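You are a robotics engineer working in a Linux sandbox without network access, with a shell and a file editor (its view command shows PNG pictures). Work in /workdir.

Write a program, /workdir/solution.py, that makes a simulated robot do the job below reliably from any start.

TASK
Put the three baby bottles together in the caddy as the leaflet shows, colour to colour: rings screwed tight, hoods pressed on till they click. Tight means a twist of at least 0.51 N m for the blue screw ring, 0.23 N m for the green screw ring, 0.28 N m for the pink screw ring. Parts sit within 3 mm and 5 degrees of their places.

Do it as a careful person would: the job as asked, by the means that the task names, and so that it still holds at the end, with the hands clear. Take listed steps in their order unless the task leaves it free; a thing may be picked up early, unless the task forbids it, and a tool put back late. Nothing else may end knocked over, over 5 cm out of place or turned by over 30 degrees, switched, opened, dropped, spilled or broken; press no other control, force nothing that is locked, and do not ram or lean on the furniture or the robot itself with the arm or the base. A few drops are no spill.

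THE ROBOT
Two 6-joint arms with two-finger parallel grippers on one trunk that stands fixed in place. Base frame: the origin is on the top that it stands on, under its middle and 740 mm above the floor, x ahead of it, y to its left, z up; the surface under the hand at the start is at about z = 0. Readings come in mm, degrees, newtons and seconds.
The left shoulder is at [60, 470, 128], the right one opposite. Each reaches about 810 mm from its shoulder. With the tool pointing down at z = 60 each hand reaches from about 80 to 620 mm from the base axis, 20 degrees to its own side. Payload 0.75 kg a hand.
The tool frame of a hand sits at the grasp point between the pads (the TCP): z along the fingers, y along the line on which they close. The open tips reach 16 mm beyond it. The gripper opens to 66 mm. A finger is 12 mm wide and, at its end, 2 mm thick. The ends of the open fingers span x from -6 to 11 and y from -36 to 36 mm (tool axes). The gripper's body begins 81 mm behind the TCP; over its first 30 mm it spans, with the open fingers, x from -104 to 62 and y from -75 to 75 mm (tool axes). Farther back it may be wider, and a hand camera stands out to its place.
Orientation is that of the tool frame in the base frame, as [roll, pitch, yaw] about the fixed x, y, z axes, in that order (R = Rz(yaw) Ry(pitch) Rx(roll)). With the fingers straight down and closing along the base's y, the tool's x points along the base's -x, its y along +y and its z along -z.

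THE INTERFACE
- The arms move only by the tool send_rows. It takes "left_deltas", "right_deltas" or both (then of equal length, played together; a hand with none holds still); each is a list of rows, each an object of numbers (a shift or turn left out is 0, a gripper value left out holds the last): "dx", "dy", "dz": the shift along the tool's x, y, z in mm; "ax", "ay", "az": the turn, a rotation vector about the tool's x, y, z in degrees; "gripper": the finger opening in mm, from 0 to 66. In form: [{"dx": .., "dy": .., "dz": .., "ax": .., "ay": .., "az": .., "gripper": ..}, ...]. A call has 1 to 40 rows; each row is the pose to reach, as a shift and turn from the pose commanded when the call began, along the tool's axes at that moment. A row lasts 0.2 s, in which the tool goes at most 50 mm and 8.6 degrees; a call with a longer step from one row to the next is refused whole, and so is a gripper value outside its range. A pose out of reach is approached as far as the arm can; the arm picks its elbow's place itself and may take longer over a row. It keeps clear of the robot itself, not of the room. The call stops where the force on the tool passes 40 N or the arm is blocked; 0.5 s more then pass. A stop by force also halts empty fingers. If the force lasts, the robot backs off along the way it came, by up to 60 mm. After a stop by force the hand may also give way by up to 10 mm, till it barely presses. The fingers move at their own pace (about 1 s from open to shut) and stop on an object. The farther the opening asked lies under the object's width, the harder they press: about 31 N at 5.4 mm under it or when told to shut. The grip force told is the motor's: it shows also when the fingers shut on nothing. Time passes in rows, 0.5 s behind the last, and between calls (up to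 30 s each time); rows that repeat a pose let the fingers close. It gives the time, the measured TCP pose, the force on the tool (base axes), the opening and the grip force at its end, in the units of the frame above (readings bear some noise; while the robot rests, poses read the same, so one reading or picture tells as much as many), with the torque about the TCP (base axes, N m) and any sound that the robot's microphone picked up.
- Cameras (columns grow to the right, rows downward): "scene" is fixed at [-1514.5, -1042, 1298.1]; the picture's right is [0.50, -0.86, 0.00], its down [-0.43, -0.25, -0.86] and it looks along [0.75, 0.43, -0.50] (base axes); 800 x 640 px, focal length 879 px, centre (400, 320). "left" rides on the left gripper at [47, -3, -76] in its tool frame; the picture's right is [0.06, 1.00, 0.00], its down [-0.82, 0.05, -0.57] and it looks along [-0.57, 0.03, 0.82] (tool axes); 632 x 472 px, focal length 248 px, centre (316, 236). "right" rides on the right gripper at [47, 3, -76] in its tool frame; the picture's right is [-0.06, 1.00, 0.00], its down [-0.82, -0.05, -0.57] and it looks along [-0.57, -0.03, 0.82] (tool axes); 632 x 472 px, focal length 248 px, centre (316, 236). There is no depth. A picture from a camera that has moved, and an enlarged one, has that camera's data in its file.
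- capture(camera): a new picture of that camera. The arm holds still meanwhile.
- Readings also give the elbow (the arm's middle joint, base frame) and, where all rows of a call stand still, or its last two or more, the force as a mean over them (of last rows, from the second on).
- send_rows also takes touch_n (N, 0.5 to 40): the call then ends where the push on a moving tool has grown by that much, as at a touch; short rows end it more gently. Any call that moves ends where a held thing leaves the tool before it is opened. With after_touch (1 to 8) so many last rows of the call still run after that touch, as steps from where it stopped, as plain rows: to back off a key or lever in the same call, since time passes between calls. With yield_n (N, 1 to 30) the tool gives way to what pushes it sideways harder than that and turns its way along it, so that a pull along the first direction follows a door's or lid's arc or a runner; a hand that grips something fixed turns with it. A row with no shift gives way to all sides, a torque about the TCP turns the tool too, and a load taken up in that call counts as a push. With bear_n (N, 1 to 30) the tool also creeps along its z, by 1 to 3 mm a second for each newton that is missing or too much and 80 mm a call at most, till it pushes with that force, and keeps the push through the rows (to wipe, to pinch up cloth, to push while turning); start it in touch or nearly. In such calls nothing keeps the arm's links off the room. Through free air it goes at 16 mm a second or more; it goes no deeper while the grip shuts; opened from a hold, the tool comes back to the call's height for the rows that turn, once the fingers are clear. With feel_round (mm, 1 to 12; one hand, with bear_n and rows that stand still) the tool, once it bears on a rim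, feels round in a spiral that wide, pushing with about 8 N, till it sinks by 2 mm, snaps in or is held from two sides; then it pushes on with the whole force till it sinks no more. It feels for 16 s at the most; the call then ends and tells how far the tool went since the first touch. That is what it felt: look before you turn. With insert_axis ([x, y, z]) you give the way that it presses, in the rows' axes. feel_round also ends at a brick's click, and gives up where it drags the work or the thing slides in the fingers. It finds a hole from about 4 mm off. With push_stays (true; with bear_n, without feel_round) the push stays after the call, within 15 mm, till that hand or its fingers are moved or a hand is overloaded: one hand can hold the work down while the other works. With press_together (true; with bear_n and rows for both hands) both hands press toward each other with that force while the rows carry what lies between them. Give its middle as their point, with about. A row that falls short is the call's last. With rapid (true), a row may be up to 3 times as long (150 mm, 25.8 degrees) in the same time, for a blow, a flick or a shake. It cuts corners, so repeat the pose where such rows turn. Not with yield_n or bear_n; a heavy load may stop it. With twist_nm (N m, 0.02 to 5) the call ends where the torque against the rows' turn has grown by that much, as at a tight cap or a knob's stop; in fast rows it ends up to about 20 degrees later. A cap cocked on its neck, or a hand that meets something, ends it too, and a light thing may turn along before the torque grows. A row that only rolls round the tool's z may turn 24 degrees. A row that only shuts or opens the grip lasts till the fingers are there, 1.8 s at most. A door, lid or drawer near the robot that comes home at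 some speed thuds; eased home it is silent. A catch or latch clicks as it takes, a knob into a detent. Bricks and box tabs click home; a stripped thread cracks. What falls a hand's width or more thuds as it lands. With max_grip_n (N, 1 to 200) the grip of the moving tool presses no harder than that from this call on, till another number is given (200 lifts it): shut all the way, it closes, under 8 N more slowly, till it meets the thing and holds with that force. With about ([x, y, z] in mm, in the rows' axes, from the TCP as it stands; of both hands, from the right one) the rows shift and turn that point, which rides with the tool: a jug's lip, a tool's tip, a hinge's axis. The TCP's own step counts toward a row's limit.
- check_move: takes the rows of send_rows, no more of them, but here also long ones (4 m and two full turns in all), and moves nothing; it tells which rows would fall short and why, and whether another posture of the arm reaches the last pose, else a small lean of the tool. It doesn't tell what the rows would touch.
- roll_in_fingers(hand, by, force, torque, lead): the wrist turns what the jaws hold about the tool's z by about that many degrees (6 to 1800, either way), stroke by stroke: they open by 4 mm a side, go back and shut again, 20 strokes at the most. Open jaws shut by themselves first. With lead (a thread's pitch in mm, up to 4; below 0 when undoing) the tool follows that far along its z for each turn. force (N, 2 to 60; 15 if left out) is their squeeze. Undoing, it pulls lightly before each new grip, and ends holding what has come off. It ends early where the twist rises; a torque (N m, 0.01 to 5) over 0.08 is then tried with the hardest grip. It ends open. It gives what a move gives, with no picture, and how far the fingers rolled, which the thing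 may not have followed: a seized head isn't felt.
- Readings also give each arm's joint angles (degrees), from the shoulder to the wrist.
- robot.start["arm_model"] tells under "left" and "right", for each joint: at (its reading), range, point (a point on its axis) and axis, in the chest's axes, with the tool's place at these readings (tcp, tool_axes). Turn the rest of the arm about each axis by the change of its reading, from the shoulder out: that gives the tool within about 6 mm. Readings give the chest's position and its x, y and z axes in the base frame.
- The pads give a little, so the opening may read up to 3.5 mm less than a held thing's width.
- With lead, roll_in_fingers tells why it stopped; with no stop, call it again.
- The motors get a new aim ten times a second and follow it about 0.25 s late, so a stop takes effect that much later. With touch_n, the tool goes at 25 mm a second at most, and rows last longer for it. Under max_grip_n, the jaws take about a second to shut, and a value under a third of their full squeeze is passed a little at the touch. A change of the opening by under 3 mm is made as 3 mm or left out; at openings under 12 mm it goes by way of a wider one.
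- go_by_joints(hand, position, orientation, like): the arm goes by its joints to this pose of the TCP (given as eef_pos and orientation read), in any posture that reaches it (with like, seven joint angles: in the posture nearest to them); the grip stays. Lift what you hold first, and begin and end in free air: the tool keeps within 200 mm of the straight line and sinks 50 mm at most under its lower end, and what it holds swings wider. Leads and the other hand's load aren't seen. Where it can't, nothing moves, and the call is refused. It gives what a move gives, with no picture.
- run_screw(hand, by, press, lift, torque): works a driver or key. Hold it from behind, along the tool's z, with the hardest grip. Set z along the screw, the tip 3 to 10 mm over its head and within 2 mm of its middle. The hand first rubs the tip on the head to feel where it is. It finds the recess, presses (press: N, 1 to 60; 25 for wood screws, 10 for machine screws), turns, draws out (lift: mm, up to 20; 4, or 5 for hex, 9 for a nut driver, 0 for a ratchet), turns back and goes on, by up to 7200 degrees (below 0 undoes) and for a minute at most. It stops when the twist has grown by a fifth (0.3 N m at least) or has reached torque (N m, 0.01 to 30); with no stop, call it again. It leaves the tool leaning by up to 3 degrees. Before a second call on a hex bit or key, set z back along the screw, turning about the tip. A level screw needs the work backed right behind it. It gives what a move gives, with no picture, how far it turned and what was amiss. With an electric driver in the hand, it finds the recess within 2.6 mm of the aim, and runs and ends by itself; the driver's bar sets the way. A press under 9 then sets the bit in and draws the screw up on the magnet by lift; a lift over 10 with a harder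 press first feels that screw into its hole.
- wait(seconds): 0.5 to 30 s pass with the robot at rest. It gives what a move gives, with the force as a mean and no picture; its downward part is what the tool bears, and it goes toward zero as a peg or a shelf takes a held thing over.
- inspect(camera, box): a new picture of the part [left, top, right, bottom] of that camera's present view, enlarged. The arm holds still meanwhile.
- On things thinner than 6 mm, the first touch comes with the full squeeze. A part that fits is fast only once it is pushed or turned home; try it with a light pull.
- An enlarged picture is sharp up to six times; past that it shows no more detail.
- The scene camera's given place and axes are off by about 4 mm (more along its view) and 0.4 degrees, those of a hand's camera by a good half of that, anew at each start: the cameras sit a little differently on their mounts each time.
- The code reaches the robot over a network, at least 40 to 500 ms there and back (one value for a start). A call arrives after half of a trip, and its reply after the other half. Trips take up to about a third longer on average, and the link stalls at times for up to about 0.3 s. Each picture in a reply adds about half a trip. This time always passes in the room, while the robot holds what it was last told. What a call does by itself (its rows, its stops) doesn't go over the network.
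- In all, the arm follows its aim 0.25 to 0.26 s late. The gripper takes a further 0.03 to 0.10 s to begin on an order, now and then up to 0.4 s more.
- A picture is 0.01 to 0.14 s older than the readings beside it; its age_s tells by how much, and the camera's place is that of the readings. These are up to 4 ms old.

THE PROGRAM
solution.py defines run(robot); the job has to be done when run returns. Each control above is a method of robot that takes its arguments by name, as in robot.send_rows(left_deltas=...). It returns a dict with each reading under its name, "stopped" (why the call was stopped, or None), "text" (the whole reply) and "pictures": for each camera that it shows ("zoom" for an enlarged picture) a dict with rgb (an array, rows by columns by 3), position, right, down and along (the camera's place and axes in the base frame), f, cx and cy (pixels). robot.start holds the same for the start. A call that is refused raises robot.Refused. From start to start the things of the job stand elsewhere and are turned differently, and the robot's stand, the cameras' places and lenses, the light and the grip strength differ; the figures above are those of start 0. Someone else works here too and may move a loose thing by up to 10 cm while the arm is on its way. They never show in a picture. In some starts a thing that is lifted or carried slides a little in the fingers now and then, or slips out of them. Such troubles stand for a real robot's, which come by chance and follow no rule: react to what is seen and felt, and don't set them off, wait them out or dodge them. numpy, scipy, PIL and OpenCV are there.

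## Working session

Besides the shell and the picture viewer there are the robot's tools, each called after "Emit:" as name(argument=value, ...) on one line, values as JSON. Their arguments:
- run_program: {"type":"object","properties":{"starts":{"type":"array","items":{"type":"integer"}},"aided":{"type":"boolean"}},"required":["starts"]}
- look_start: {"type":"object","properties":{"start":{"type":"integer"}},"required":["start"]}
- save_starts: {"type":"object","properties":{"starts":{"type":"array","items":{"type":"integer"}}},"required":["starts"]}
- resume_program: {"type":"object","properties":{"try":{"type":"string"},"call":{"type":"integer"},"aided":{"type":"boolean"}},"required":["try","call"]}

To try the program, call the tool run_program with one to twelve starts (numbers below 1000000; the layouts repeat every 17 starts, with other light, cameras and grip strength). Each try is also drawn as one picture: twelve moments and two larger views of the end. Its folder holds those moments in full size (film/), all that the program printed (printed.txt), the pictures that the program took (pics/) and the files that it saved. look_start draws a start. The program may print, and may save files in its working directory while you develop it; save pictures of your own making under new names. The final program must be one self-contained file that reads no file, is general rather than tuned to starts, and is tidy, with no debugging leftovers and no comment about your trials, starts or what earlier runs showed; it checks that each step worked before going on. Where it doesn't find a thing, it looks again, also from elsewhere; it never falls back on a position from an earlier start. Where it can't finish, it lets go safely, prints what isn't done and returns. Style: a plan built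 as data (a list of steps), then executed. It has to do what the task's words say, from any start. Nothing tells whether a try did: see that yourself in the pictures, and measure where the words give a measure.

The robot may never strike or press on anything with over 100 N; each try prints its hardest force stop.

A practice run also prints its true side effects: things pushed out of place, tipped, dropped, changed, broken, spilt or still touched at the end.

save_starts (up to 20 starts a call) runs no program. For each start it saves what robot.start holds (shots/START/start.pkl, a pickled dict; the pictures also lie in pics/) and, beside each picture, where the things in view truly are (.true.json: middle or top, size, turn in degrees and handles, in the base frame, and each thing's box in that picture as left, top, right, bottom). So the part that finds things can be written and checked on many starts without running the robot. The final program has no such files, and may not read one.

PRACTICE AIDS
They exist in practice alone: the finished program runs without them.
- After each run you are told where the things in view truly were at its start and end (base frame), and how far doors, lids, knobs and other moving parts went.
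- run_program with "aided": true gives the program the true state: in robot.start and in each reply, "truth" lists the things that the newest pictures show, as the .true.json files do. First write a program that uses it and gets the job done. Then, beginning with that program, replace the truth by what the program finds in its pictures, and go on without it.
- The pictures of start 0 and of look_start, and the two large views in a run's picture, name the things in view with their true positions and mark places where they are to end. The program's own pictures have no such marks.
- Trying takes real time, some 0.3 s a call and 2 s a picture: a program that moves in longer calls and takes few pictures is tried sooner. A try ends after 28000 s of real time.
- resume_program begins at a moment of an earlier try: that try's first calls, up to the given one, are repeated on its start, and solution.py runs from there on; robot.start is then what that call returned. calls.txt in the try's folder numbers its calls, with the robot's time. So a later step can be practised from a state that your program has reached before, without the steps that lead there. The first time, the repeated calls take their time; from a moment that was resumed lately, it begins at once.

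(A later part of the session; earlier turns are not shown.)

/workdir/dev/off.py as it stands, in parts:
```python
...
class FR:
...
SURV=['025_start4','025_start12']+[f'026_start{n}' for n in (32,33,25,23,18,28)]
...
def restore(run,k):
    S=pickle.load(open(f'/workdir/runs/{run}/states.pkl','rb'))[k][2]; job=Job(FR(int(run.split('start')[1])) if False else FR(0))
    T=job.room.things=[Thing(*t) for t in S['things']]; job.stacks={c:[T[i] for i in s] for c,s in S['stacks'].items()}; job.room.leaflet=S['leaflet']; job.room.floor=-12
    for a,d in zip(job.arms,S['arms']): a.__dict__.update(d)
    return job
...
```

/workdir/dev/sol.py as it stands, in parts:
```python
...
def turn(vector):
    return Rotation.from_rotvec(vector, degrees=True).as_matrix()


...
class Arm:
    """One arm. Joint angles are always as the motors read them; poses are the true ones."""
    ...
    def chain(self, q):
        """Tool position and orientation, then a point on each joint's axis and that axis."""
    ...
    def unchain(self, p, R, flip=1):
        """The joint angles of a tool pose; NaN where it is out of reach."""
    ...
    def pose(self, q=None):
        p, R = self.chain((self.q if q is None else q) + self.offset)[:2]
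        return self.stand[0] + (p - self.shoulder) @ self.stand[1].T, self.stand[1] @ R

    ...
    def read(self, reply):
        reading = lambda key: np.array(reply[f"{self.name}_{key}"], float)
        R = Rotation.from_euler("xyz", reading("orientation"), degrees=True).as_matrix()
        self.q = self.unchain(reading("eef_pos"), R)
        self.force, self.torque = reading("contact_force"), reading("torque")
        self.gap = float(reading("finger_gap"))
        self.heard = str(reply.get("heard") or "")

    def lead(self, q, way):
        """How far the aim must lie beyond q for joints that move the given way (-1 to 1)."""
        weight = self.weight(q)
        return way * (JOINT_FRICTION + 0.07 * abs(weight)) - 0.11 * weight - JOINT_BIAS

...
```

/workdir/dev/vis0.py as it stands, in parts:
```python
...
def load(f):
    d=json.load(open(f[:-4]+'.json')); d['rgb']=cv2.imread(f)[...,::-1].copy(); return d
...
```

```bash
cd /workdir/dev; cat > lg.py <<'E'
import sys; sys.path.insert(0,'/workdir/dev')
from off import *
run=sys.argv[1]; lo,hi=int(sys.argv[2]),int(sys.argv[3]); name=sys.argv[4] if len(sys.argv)>4 else None
st=pickle.load(open(f'/workdir/runs/{run}/states.pkl','rb')); job=restore(run,min(st))
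np.set_printoptions(precision=1)
for l in pickle.load(open(f'/workdir/runs/{run}/log.pkl','rb')):
    if not lo<=l['n']<=hi: continue
    h=[k.split('_')[0] for k in l['args'] if k.endswith('deltas')]
    if l['name']=='send_rows':
        a=job.arms[h[0]=='right']; a.read(l['reply']); rows=l['args'][h[0]+'_deltas']; p,R=a.pose()
        tt=[(t['centre'],t['tilt']) for t in l['reply'].get('truth',[]) if name and all(w in t['name'] for w in name.split())]
        print(l['n'],h[0][0],len(rows),'p',p,'q',a.q,'F',a.force,'gap',a.gap,tt,l['reply']['stopped'] or '',a.heard)
    else: print(l['n'],l['name'],l['reply']['text'][:100] if l['name']=='check_move' else '')
E
python3 lg.py 029_start14 53 71 "blue baby"
```

```text
53 check_move every row is in reach
54 r 9 p [ 314.9 -291.2  136.9] q [ 33.6 -18.2 128.9   4.2  49.6  -8.1] F [9.4 6.1 2.1] gap 65.9 [([330.0, -273.0, 53.0], 0)]  
55 capture 
56 r 1 p [ 316.7 -288.2  127.9] q [ 34.  -17.  129.8   4.   47.2  -8.2] F [ 1.3 -0.5  7.3] gap 65.9 [([330.0, -273.0, 53.0], 0)]  
57 r 4 p [ 328.9 -278.1   85.5] q [ 34.3  -9.7 131.9   4.5  37.9  -8.8] F [2.  0.7 6.2] gap 65.9 [([330.0, -273.0, 53.0], 0)]  
58 r 1 p [ 330.4 -275.8   77. ] q [ 34.6  -8.2 132.3   4.4  36.1  -7.9] F [ 1.4 -0.5  5.7] gap 65.9 [([330.0, -273.0, 53.0], 0)]  
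59 r 1 p [ 330.6 -275.5   76.1] q [ 34.6  -8.  132.4   4.3  35.8  -7.7] F [2.2 0.4 9.6] gap 48.6 [([329.0, -272.0, 53.0], 0)]  
60 r 4 p [ 331.2 -276.9  110.8] q [ 34.2 -11.9 128.6   4.2  43.4  -8. ] F [ 0.1  1.  -9.2] gap 48.6 [([330.0, -273.0, 88.0], 0)]  
61 check_move every row is in reach
62 r 13 p [342.5  56.7 133.8] q [ 60.6  37.7  53.3   4.8  69.5 -10.6] F [-11.1 -20.5  -6. ] gap 48.6 [([338.0, 60.0, 110.0], 0)]  
63 capture 
64 r 1 p [342.8  57.6 127.8] q [ 60.7  37.8  54.3   4.7  68.1 -10.6] F [13.1 22.6  2.8] gap 48.6 [([339.0, 61.0, 104.0], 0)]  
65 r 1 p [341.6  57.7 117.3] q [ 60.8  37.8  56.4   4.7  66.  -10.7] F [11.8 21.1  2.3] gap 48.6 [([338.0, 61.0, 93.0], 0)]  
66 r 1 p [341.6  57.9 117.3] q [ 60.8  37.7  56.5   4.7  65.8 -10.7] F [10.4 18.6  2.1] gap 48.6 [([338.0, 62.0, 93.0], 0)]  
67 r 1 p [341.6  57.8 117.4] q [ 60.8  37.7  56.6   4.7  65.8 -10.7] F [ 9.9 18.   1.5] gap 48.6 [([338.0, 62.0, 93.0], 0)]  
68 r 1 p [341.6  57.7 117.5] q [ 60.8  37.7  56.6   4.7  65.8 -10.7] F [10.  16.3  1. ] gap 48.6 [([338.0, 62.0, 93.0], 0)]  
69 r 1 p [341.6  57.6 117.6] q [ 60.8  37.7  56.6   4.7  65.8 -10.7] F [ 9.6 16.   0.6] gap 48.6 [([338.0, 61.0, 94.0], 0)]  
70 r 1 p [341.6  57.5 117.8] q [ 60.8  37.6  56.6   4.7  65.8 -10.7] F [ 8.8 15.4  1.1] gap 48.6 [([338.0, 61.0, 94.0], 0)]  
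71 r 6 p [343.5  61.  107.4] q [ 60.7  36.9  60.6   5.2  60.  -11.3] F [ 4.2  8.1 24.3] gap 49.0 [([340.0, 64.0, 84.0], 3)]  
```

```bash
cd /workdir/dev; cat >> off.py <<'E'
def moves(run,arms):
    """replay the log: yields (n, arm, q before, aims, q after, log entry)"""
    for l in pickle.load(open(f'/workdir/runs/{run}/log.pkl','rb')):
        if l['name']=='go_by_joints':
            a=arms[l['args']['hand']=='right']; a.aim=np.delete(l['args']['like'],2); a.read(l['reply'])
        if l['name']=='send_rows':
            h=[k.split('_')[0] for k in l['args'] if k.endswith('deltas')][0]; a=arms[h=='right']; q0=a.q; p0,R0=a.chain(a.aim)[:2]
            rows=np.array([[r[k] for k in('dx','dy','dz','ax','ay','az')] for r in l['args'][h+'_deltas']])
            aims=np.vstack([a.aim,a.unchain(p0+rows[:,:3]@R0.T,R0@turn(rows[:,3:]))]); a.aim=aims[-1]; a.read(l['reply'])
            yield l['n'],a,q0,aims,a.q,l
E
cat > /tmp/v2.py <<'E'
import sys,time; sys.path.insert(0,'/workdir/dev')
from off import *
np.set_printoptions(precision=2)
run='029_start14'; job=restore(run,0)
for n,a,q0,aims,q,l in moves(run,job.arms):
    mid=a.lead(q,0); print(n,len(aims)-1,'dq',q-q0,'lag/band',(aims[-1]-q-mid)/(a.lead(q,1)-mid),'band',(a.lead(q,1)-mid)[[1,2,4]],'daim',(aims[-1]-aims[0])[[1,2,4]])
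for run in SURV:
    r=FR(int(run.split('start')[1])); arms=[Arm(r,'left'),Arm(r,'right')]; X={'left':[],'right':[]}
    for n,a,q0,aims,q,l in moves(run,arms):
        d=aims[-1]-aims[-3] if len(aims)>3 else 0*q; mid=a.lead(q,0); X[a.name].append(np.where(abs(d)>1,np.sign(d)*(aims[-1]-q-mid)/(a.lead(q,1)-mid),np.nan))
    for h,x in X.items(): print(run,h,np.nanmean(x,0),np.nanstd(x,0))
E
python3 /tmp/v2.py
```

```text
54 9 dq [ 38.72 -12.25  39.04   4.47 -60.01  -8.03] lag/band [ 3.4  -1.44  1.39  0.1  -1.28 -1.35] band [0.69 0.51 0.24] daim [-14.17  39.53 -61.02]
56 1 dq [ 0.41  1.15  0.91 -0.17 -2.39 -0.09] lag/band [ 0.71  0.99  0.89  0.51 -0.14 -0.12] band [0.7  0.51 0.24] daim [ 2.83  0.66 -2.11]
57 4 dq [ 0.27  7.32  2.1   0.56 -9.33 -0.54] lag/band [ 1.82  1.22  1.37  0.47 -2.24  1.74] band [0.75 0.48 0.24] daim [ 7.47  2.35 -9.83]
58 1 dq [ 0.3   1.5   0.34 -0.17 -1.78  0.89] lag/band [-0.54  1.08  1.18  3.7  -1.69 -4.35] band [0.76 0.48 0.24] daim [ 1.4   0.25 -1.65]
59 1 dq [ 0.05  0.12  0.1  -0.04 -0.33  0.16] lag/band [-1.03  0.92  0.96  4.17 -0.3  -5.67] band [0.76 0.48 0.24] daim [ 0. -0.  0.]
60 4 dq [-0.42 -3.82 -3.78 -0.09  7.64 -0.34] lag/band [ 1.08 -1.07 -1.18 -2.72  1.72  0.45] band [0.74 0.5  0.24] daim [-5.28 -4.85  8.13]
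62 13 dq [ 26.4   49.61 -75.3    0.59  26.06  -2.59] lag/band [ 1.34  0.44  0.93  0.12 -1.18 -0.83] band [1.21 0.53 0.24] daim [ 50.2  -74.27  25.36]
64 1 dq [ 0.07  0.11  1.   -0.16 -1.34  0.04] lag/band [ 1.24 -1.58  2.64  0.29 -3.15 -0.89] band [1.21 0.53 0.24] daim [-2.33  1.91 -1.82]
65 1 dq [ 0.11 -0.06  2.14  0.05 -2.18 -0.07] lag/band [ 0.03 -1.37  2.28  2.38 -2.99 -1.9 ] band [1.21 0.53 0.24] daim [ 0.19  1.95 -2.14]
66 1 dq [ 0.03 -0.05  0.1  -0.06 -0.17 -0.05] lag/band [-2.16 -1.33  2.09  3.08 -2.3  -1.5 ] band [1.21 0.53 0.24] daim [-0.  0.  0.]
67 1 dq [-0.01 -0.02  0.02  0.    0.   -0.01] lag/band [-2.1  -1.31  2.04  3.05 -2.3  -1.45] band [1.21 0.53 0.24] daim [-0. -0.  0.]
68 1 dq [-0.01 -0.02  0.02  0.    0.   -0.01] lag/band [-2.05 -1.29  1.99  3.03 -2.3  -1.4 ] band [1.21 0.53 0.24] daim [-0.  0.  0.]
69 1 dq [-0.01 -0.02  0.02  0.    0.   -0.01] lag/band [-2.   -1.27  1.95  3.01 -2.3  -1.36] band [1.21 0.53 0.24] daim [-0. -0.  0.]
70 1 dq [-0.01 -0.03  0.01  0.    0.02 -0.  ] lag/band [-1.95 -1.25  1.93  2.99 -2.38 -1.32] band [1.21 0.53 0.24] daim [0. 0. 0.]
71 6 dq [-0.09 -0.74  3.95  0.52 -5.78 -0.6 ] lag/band [-0.66  2.32  3.34 -0.8  -2.56  0.21] band [1.2  0.53 0.24] daim [ 3.56  4.7  -5.84]
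025_start4 left [2.29 1.1  1.2  1.31 1.79 2.96] [1.45 0.22 0.57 0.28 0.64 1.15]
025_start4 right [2.17 0.97 0.95 0.99 0.97 2.34] [1.54 0.16 0.35 1.09 0.59 1.17]
025_start12 left [2.21 0.93 1.3  2.75 1.42 3.28] [0.85 0.27 0.69 0.5  0.99 1.12]
025_start12 right [1.74 1.16 1.07 0.8  1.53 3.36] [0.93 0.22 0.61 0.86 1.02 1.52]
026_start32 left [2.26 1.35 1.66 3.16 1.18 3.21] [1.56 0.37 0.95 1.41 1.4  1.85]
026_start32 right [2.43 1.13 1.22 3.35 1.31 2.12] [1.38 0.21 0.71 2.67 1.06 1.62]
026_start33 left [2.06 1.22 1.14 1.74 1.28 2.76] [1.37 0.18 0.55 1.76 1.24 1.05]
026_start33 right [2.45 1.19 1.23 2.56 1.38 2.87] [1.18 0.1  0.36 0.97 1.   0.54]
026_start25 left [1.32 1.03 1.24 2.33 1.71 3.54] [1.18 0.2  0.8  1.69 0.73 1.18]
026_start25 right [2.28 1.22 1.19 3.02 1.82 2.78] [1.2  0.2  0.64 1.49 0.37 1.16]
026_start23 left [3.26 1.13 1.12 1.92 1.64 2.8 ] [1.56 0.17 0.52 2.03 0.71 0.94]
026_start23 right [1.79 1.11 0.87 2.7  1.36 3.04] [0.78 0.11 0.32 0.58 0.65 0.76]
026_start18 left [2.11 1.21 1.59 2.21 0.67 3.16] [1.31 0.25 0.64 2.05 0.64 1.57]
026_start18 right [2.49 0.95 0.94 2.23 1.23 2.46] [2.29 0.18 0.42 0.96 1.24 0.74]
026_start28 left [3.1  0.92 1.03 1.75 1.11 2.6 ] [3.28 0.17 0.67 0.89 0.84 1.03]
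026_start28 right [2.32 1.23 1.23 3.24 2.21 3.18] [1.01 0.17 0.64 1.97 0.46 1.11]
```

```bash
cd /workdir; ls; wc -l src/*; cat src/a_geometry.py src/b_arm.py
```

```text
build.py
dev
mont.py
pics
res.py
runs
shots
solution.py
src
start0
truth.py
  177 src/a_geometry.py
  235 src/b_arm.py
  123 src/c_room.py
  247 src/d_vision.py
  168 src/e_survey.py
  357 src/f_job.py
    8 src/g_plan.py
 1315 total
"""Put three baby bottles together in their caddy.

Both hands first look over the table; those pictures locate the parts and calibrate the arms.
Then the steps of PLAN run in the leaflet's order, each guided and checked by close pictures.
Lengths are in mm, angles in degrees.
"""
from collections import namedtuple

import cv2
import numpy as np
from scipy.optimize import least_squares
from scipy.spatial.transform import Rotation

COLOURS = ("blue", "green", "pink")
TIGHT_NM = {"blue": 0.51, "green": 0.23, "pink": 0.28}
UP = np.array([0.0, 0.0, 1.0])

# Every part is round: its section as (radius, height) corners, running anticlockwise.
SECTIONS = {
    "bottle": [(0, 0), (22.3, 0), (24.7, 2.8), (24.7, 82), (17, 93), (17.5, 96), (17.5, 102),
               (17, 105.7), (0, 105.7)],
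    "teat": [(0, 0), (13, 0), (13, 2.5), (17, 2.5), (17, 4.8), (12.4, 4.8), (12.4, 17.5),
             (10.8, 20), (5.1, 27.6), (5.1, 35.6), (2.8, 38), (0, 39)],
    "ring": [(24.3, 0), (24.3, 3.8), (22.2, 4.3), (22.2, 15), (21.2, 16), (13, 16), (13, 14),
             (18.5, 14), (18.5, 0), (24.3, 0)],
    "hood": [(0, 0), (25.6, 0), (25.6, 20), (17.6, 48.6), (16.1, 50.2), (0, 50.2)],
    "cup": [(26, 0), (30, 0), (30, 24), (28, 24), (26, 22), (26, 0)],
}
PLATE_TOP = 10.0
CUP_PITCH = 84.0


class Trouble(Exception):
    """A step went wrong in a way that a new attempt may mend."""


# ---------------------------------------------------------------- geometry

def norm(v):
    return np.linalg.norm(v, axis=-1)


def unit(v):
    return v / np.maximum(norm(v), 1e-9)[..., None]


def spin(axis, degrees):
    """Rotation matrices about x, y or z (0, 1, 2), for one angle or an array of them."""
    angle = np.radians(degrees)
    i, j = (axis + 1) % 3, (axis + 2) % 3
    R = np.zeros(np.shape(angle) + (3, 3))
    R[..., axis, axis] = 1
    R[..., i, i] = R[..., j, j] = np.cos(angle)
    R[..., j, i] = np.sin(angle)
    R[..., i, j] = -np.sin(angle)
    return R


def turn(vector):
    return Rotation.from_rotvec(vector, degrees=True).as_matrix()


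def turn_of(R):
    return Rotation.from_matrix(R).as_rotvec(degrees=True)


def angle_between(a, b):
    return np.degrees(np.arccos(np.clip(np.sum(a * b, -1), -1, 1)))


def swing(a, b):
    """The shortest rotation that takes direction a to direction b."""
    axis = np.cross(a, b)
    return turn(unit(axis if norm(axis) > 1e-9 else np.roll(a, 1)) * angle_between(a, b))


def heading(yaw):
    return spin(2, yaw)[..., 0]


def pointing(yaw, lean):
    """Tool orientation: fingers down, then leant to point along yaw, the camera behind them."""
    return spin(2, yaw) @ spin(1, 180.0 - np.asarray(lean))


def raster(section):
    """A section as a table of true and false, at four cells to the mm and with a blank border."""
    corners = np.round(np.array(section) * 4).astype(np.int32) + [0, 1]
    return cv2.fillPoly(np.zeros(corners.max(0)[::-1] + 2, np.uint8), [corners.astype(np.int32)], 1) > 0


SOLIDS = {kind: raster(section) for kind, section in SECTIONS.items()}


class Thing:
    """A round part, placed by the middle of its underside and its axis."""

    def __init__(self, kind, colour, base, axis=UP):
        self.kind, self.colour = kind, colour
        self.base, self.axis = np.array(base, float), np.array(axis, float)
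        self.section = np.array(SECTIONS[kind], float)
        self.radius, self.height = self.section.max(0)
        self.lost = False

    def __str__(self):
        return self.kind if self.kind == "teat" else f"{self.colour} {self.kind}"

    def at(self, height):
        return self.base + height * self.axis

    @property
    def middle(self):
        return self.at(self.height / 2)

    @property
    def tilt(self):
        return angle_between(self.axis, UP)

    def put(self, like):
        self.base, self.axis, self.lost = like.base, like.axis, False

    def moved(self, shift, R=np.eye(3), about=0 * UP):
        return Thing(self.kind, self.colour, about + R @ (self.base - about) + shift, R @ self.axis)

    def hides(self, eye, rays, within=np.inf):
        """Which of the sight lines meet it, before the distance within."""
        size = np.hypot(self.radius, self.height / 2)
        nearest = rays @ (self.middle - eye)
        near = (norm(eye + nearest[:, None] * rays - self.middle) < size) & (nearest > 0)
        t = nearest[near, None] + np.arange(-size, size, 1.0)
        start = eye - self.base
        z = start @ self.axis + t * (rays[near] @ self.axis)[:, None]
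        r = np.sqrt(abs(start @ start + 2 * t * (rays[near] @ start)[:, None] + t * t - z * z))
        solid = SOLIDS[self.kind]
        cell = lambda x, count: np.clip(x, 0, count - 1).astype(int)
        met = solid[cell(4 * z + 1.5, solid.shape[0]), cell(4 * r + 0.5, solid.shape[1])]
        near[near] = (met & (t < np.broadcast_to(within, near.shape)[near, None])).any(1)
        return near

    def outline(self, eye, step=2.0):
        """Points of its outline as seen from eye, and the outward direction at each."""
        frame = swing(UP, self.axis)
        e = (eye - self.base) @ frame
        far, side = norm(e[:2]) + 1e-6, np.degrees(np.arctan2(e[1], e[0]))
        corners, edges = self.section[:-1], np.diff(self.section, axis=0)
        normals = unit(edges[:, ::-1] * [1, -1])
        level = np.sum(normals * (corners - [0, e[2]]), 1)    # a face shows where the eye is beyond
        around = lambda rz, a: rz[..., :1] * heading(a) + rz[..., 1:] * UP
        points, outward = [], []
        for i, (corner, edge, normal) in enumerate(zip(corners, edges, normals)):
            if abs(normal[0] * far) > abs(level[i]):
                count = max(1, round(norm(edge) / step))
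                along = corner + (np.arange(count)[:, None] + 0.5) / count * edge
                grazing = np.degrees(np.arccos(level[i] / (normal[0] * far)))
                for angle in (side - grazing, side + grazing):
                    points.append(around(along, angle))
                    outward.append(around(np.tile(normal, (count, 1)), angle))
            if corner[0] > 0 and edges[i - 1] @ normal > 0:
                a = np.linspace(0, 360, int(2 * np.pi * corner[0] / step), endpoint=False)
                shows = [normals[j, 0] * far * np.cos(np.radians(a - side)) > level[j] for j in (i - 1, i)]
                a = a[shows[0] != shows[1]]
                points.append(around(corner, a))
                across = unit(np.cross(heading(a + 90), points[-1] - e))
                outward.append(across * np.sign(np.sum(across * around(normal + normals[i - 1], a), 1))[:, None])
        points, outward = self.base + np.vstack(points) @ frame.T, np.vstack(outward) @ frame.T
        free = ~self.hides(eye, unit(points + 0.5 * outward - eye))
        return points[free], outward[free]

    def posts(self):
        """Upright cylinders (x, y, radius, top) that enclose it."""
        if self.tilt > 20:
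            return [(*self.at(h)[:2], self.radius + 4, self.at(h)[2] + self.radius)
                    for h in np.linspace(0.15, 0.85, 3) * self.height]
        steps = {"bottle": [(25, 88), (18, 106)], "teat": [(17, 5), (12.5, 22), (6, 39)],
                 "cup": [(48, 0), (30.5, 24)]}.get(self.kind, [(self.radius, self.height)])
        return [(*self.at(h)[:2], r, self.at(h)[2]) for r, h in steps]


# ---------------------------------------------------------------- the arms

UPPER_ARM = np.array([59.6, 0.0, 300.0])
FOREARM, HAND = 300.0, 199.8
JOINT_LOW = np.array([-90, -100, 6, -150, 20, -168.0])
JOINT_HIGH = np.array([75.3, 66, 172, 150, 122, 168.0])
JOINT_FRICTION = np.array([0.1, 0.45, 0.2, 0.08, 0.22, 0.12])   # degrees of lag
JOINT_BIAS = np.array([0, 0.3, -0.08, 0, 0, 0])
JOINT_STIFFNESS = np.array([3.7, 4.5, 6.0, 3.0, 1.5, 0.245])    # N m per degree
OPEN = 66.0

# Balls (x, y, z, radius) in the tool frame; a finger's y counts from its pad.
FINGER_BALLS = np.array([(2.5, 1, 11, 5), (-2, 4, 0, 5), (7, 4, 0, 5), (-6, 7, -15, 7),
                         (11, 7, -15, 7), (-9, 10, -30, 10), (14, 10, -30, 10), (-12, 12, -47, 13),
                         (17, 12, -47, 13), (-12, 13, -66, 14), (17, 13, -66, 14)], float)
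BODY_BALLS = np.array([(x, y, -91, 16) for x in (-8, 8) for y in (-61, -37, 37, 61)]
                      + [(x, y, -93, 17) for x in (-18, 18) for y in (-14, 14)]
                      + [(x, 0, z, 23) for x in (-55, -90) for z in (-114, -126)]
                      + [(51, 0, -86, 15), (0, 0, -125, 38), (0, 0, -160, 38)], float)


def hand_balls(gap):
    finger = FINGER_BALLS + [0, gap / 2, 0, 0]
    return np.vstack([finger, finger * [1, -1, 1, 1], BODY_BALLS])


class Arm:
    """One arm. Joint angles are always as the motors read them; poses are the true ones."""

    def __init__(self, robot, name):
        self.robot, self.name = robot, name
        self.side = -1 if name == "left" else 1
        self.shoulder = np.array([60.0, -470.0 * self.side, 128.0])
        self.offset = np.zeros(6)                   # true joint angles less their readings
        self.stand = self.shoulder, np.eye(3)       # the shoulder's true place and turn
        self.wood, self.vividness = None, 1.0       # how its camera shows colours
        self.load = self.in_hand = None             # what it holds, and that in the tool frame
        self.read(robot.start)
        self.aim = self.goal = self.q
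        self.way = np.zeros(6)
        self.in_step = False
        picture = robot.start["pictures"][name]
        p, R = self.chain(self.q)[:2]
        axes = np.array([picture[key] for key in ("right", "down", "along")]).T
        self.drawn_mount = R.T @ (picture["position"] - p), turn(turn_of(R.T @ axes))
        self.mount = self.drawn_mount
        self.focal, self.centre = picture["f"], np.array([picture["cx"], picture["cy"]])
        self.pixels = np.shape(picture["rgb"])[:2]

    # -- kinematics, for one posture or an array of them

    def chain(self, q):
        """Tool position and orientation, then a point on each joint's axis and that axis."""
        R1 = spin(2, self.side * q[..., 0])
        R3 = R1 @ spin(1, q[..., 1] + q[..., 2])
        R4 = R3 @ spin(2, self.side * q[..., 3])
        R = R4 @ spin(1, q[..., 4]) @ spin(2, self.side * q[..., 5])
        elbow = self.shoulder + R1 @ spin(1, q[..., 1]) @ UPPER_ARM
        wrist = elbow + FOREARM * R3[..., 2]
        shoulder = np.broadcast_to(self.shoulder, elbow.shape)
        points = np.stack([shoulder, shoulder, elbow, wrist, wrist, wrist], -2)
        axes = np.stack([self.side * R1[..., 2], R1[..., 1], R1[..., 1], self.side * R3[..., 2],
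                         R4[..., 1], self.side * R[..., 2]], -2)
        return wrist + HAND * R[..., 2], R, points, axes

    def unchain(self, p, R, flip=1):
        """The joint angles of a tool pose; NaN where it is out of reach."""
        w = p - HAND * R[..., 2] - self.shoulder
        reach, upper = norm(w), norm(UPPER_ARM)
        with np.errstate(invalid="ignore"):
            up = np.arctan2(norm(w[..., :2]), w[..., 2]) - np.arccos(
                (upper ** 2 + reach ** 2 - FOREARM ** 2) / (2 * upper * reach))
            fore = up + np.pi - np.arccos(
                (upper ** 2 + FOREARM ** 2 - reach ** 2) / (2 * upper * FOREARM))
        azimuth = np.arctan2(w[..., 1], w[..., 0])
        second = up - np.arctan2(UPPER_ARM[0], UPPER_ARM[2])
        M = np.swapaxes(spin(2, np.degrees(azimuth)) @ spin(1, np.degrees(fore)), -1, -2) @ R
        return np.degrees(np.stack([
            self.side * azimuth, second, fore - second,
            self.side * np.arctan2(flip * M[..., 1, 2], flip * M[..., 0, 2]),
            flip * np.arccos(np.clip(M[..., 2, 2], -1, 1)),
            self.side * np.arctan2(flip * M[..., 2, 1], -flip * M[..., 2, 0])], -1))

    def torques(self, q, force, at=None):
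        """Joint torques (N m) of a force on the tool's point, or on the point at."""
        p, _, points, axes = self.chain(q)
        arms = (p if at is None else at)[..., None, :] - points
        return np.sum(np.cross(arms, force) * axes, -1) / 1000

    def weight(self, q):
        """Joint torques (N m) of the arm's own weight."""
        p, _, points, _ = self.chain(q)
        ends = points[..., 1, :], points[..., 2, :], points[..., 3, :], p
        return sum(self.torques(q, -9.81 * kg * UP, (a + b) / 2) * (np.arange(6) < joints)
                   for a, b, kg, joints in zip(ends, ends[1:], (1.2, 1.2, 0.9), (2, 3, 6)))

    def pose(self, q=None):
        p, R = self.chain((self.q if q is None else q) + self.offset)[:2]
        return self.stand[0] + (p - self.shoulder) @ self.stand[1].T, self.stand[1] @ R

    def solve(self, p, R):
        return self.unchain(self.shoulder + (p - self.stand[0]) @ self.stand[1],
                            self.stand[1].T @ R) - self.offset

    def camera(self, p, R):
        return p + R @ self.mount[0], R @ self.mount[1]

    def balls(self, q, gap):
        """Centres and radii of balls that enclose the hand and the two links."""
        (p, R), points = self.pose(q), self.chain(q + self.offset)[2]
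        hand = hand_balls(gap)
        centres = [p[..., None, :] + hand[:, :3] @ np.swapaxes(R, -1, -2)]
        for a, b in ((3, 2), (2, 1)):
            start, end = points[..., a:a + 1, :], points[..., b:b + 1, :]
            centres.append(start + (end - start) * np.linspace(0, 1, 6, endpoint=False)[:, None])
        return np.concatenate(centres, -2), np.r_[hand[:, 3], [42] * 12]

    # -- moving

    def read(self, reply):
        reading = lambda key: np.array(reply[f"{self.name}_{key}"], float)
        R = Rotation.from_euler("xyz", reading("orientation"), degrees=True).as_matrix()
        self.q = self.unchain(reading("eef_pos"), R)
        self.force, self.torque = reading("contact_force"), reading("torque")
        self.gap = float(reading("finger_gap"))
        self.heard = str(reply.get("heard") or "")

    def lead(self, q, way):
        """How far the aim must lie beyond q for joints that move the given way (-1 to 1)."""
        weight = self.weight(q)
        return way * (JOINT_FRICTION + 0.07 * abs(weight)) - 0.11 * weight - JOINT_BIAS

    def rows(self, aims, start):
        p0, R0 = self.chain(start)[:2]
        p, R = self.chain(np.array(aims))[:2]
        steps = np.c_[(p - p0) @ R0, turn_of(R0.T @ R)]
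        return [dict(zip(("dx", "dy", "dz", "ax", "ay", "az"), map(float, s))) for s in steps]

    def subdivide(self, path, mm, degrees):
        """The postures after path[0], with more put between so that the tool's steps are short."""
        out = []
        for a, b in zip(path, path[1:]):
            p, R = self.chain(np.linspace(a, b, 9))[:2]
            shift = 8 * norm(np.diff(p, axis=0)).max()
            twist = 8 * norm(turn_of(np.swapaxes(R[:-1], 1, 2) @ R[1:])).max()
            count = int(max(shift / mm, twist / degrees)) + 1
            out += list(np.linspace(a, b, count + 1)[1:])
        return out

    def send(self, aims, gripper=None, **options):
        aims = self.subdivide([self.aim, *aims], 46, 8.2)
        for first in range(0, len(aims), 40):
            part = aims[first:first + 40]
            rows = self.rows(part, self.aim)
            if gripper is not None:
                rows = [dict(row, gripper=float(gripper)) for row in rows]
            reply = self.robot.send_rows(**{f"{self.name}_deltas": rows}, **options)
            self.read(reply)
            self.aim = part[-1]
            stop = reply["stopped"] or ("out of reach" in reply["text"] and "out of reach")
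            if stop:
                self.aim, self.in_step = self.q, False
                raise Trouble(f"the {self.name} hand was stopped: {stop}")

    def follow(self, path, **options):
        """Go through these postures in free air, each joint led by as much as it lags."""
        middle = self.lead(self.q, 0)
        self.way = np.clip((self.aim - self.q - middle) / (self.lead(self.q, 1) - middle), -1, 1)
        self.goal = self.q
        self.bear(path, **options)

    def bear(self, path, push=0 * UP, **options):
        """Go on from the last goal, wherever the tool is held back, and exert a push (N)."""
        aims = []
        for q in path:
            moving = np.clip(abs(q - self.goal) / 0.04, 0, 1)
            self.way = (1 - moving) * 0.7 * self.way + moving * np.sign(q - self.goal)
            self.goal = q
            aims.append(q + self.lead(q, self.way) + self.torques(q, push) / JOINT_STIFFNESS)
        if np.isnan(aims).any():
            raise Trouble(f"the {self.name} hand cannot reach there")
        self.send(aims, **options)

    def straight(self, p, R, step, start=None):
        """Postures along the straight line to a pose."""
        p0, R0 = start or self.pose()
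        twist = turn_of(R0.T @ R)
        count = int(max(norm(p - p0) / step, norm(twist) / 6)) + 1
        t = np.arange(1, count + 1)[:, None] / count
        return self.solve(p0 + t * (p - p0), R0 @ turn(t * twist))

    def line(self, p, R, step=15):
        self.follow(self.straight(p, R, step))

    def settle(self, p, R, across=0.8, along=2.0):
        """Go to a pose and correct until the readings agree with it."""
        for _ in range(6):
            self.line(p, R)
            miss = self.pose()[0] - p
            if norm(miss[:2]) < across and abs(miss[2]) < along:
                break

    def grip(self, gap, force=200):
        self.send([self.aim], gripper=gap, max_grip_n=force)

    def relax(self):
        """Stop pushing, and stay where the tool is."""
        self.way, self.goal = np.zeros(6), self.q
        self.bear([self.q])

    def fall_in_step(self):
        """In free air: make the robot's commanded pose known again, as after a stop."""
        if self.in_step:
            return
        aim = self.q + self.lead(self.q, 0)
        p, R = self.chain(aim)[:2]
        try:
            self.read(self.robot.go_by_joints(
                hand=self.name, position=p.tolist(), like=np.insert(aim, 2, 0).tolist(),
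                orientation=Rotation.from_matrix(R).as_euler("xyz", degrees=True).tolist()))
        except self.robot.Refused:
            return
        self.aim, self.in_step = aim, True

    def allowed(self, path):
        """Ask the robot whether it would follow these postures."""
        path = self.subdivide([self.aim, *path], 60, 20)
        keep = np.unique(np.linspace(0, len(path) - 1, 40).round().astype(int))
        rows = self.rows([path[i] for i in keep], self.aim)
        try:
            return "fall short" not in self.robot.check_move(**{f"{self.name}_deltas": rows})["text"]
        except self.robot.Refused:
            return True
```

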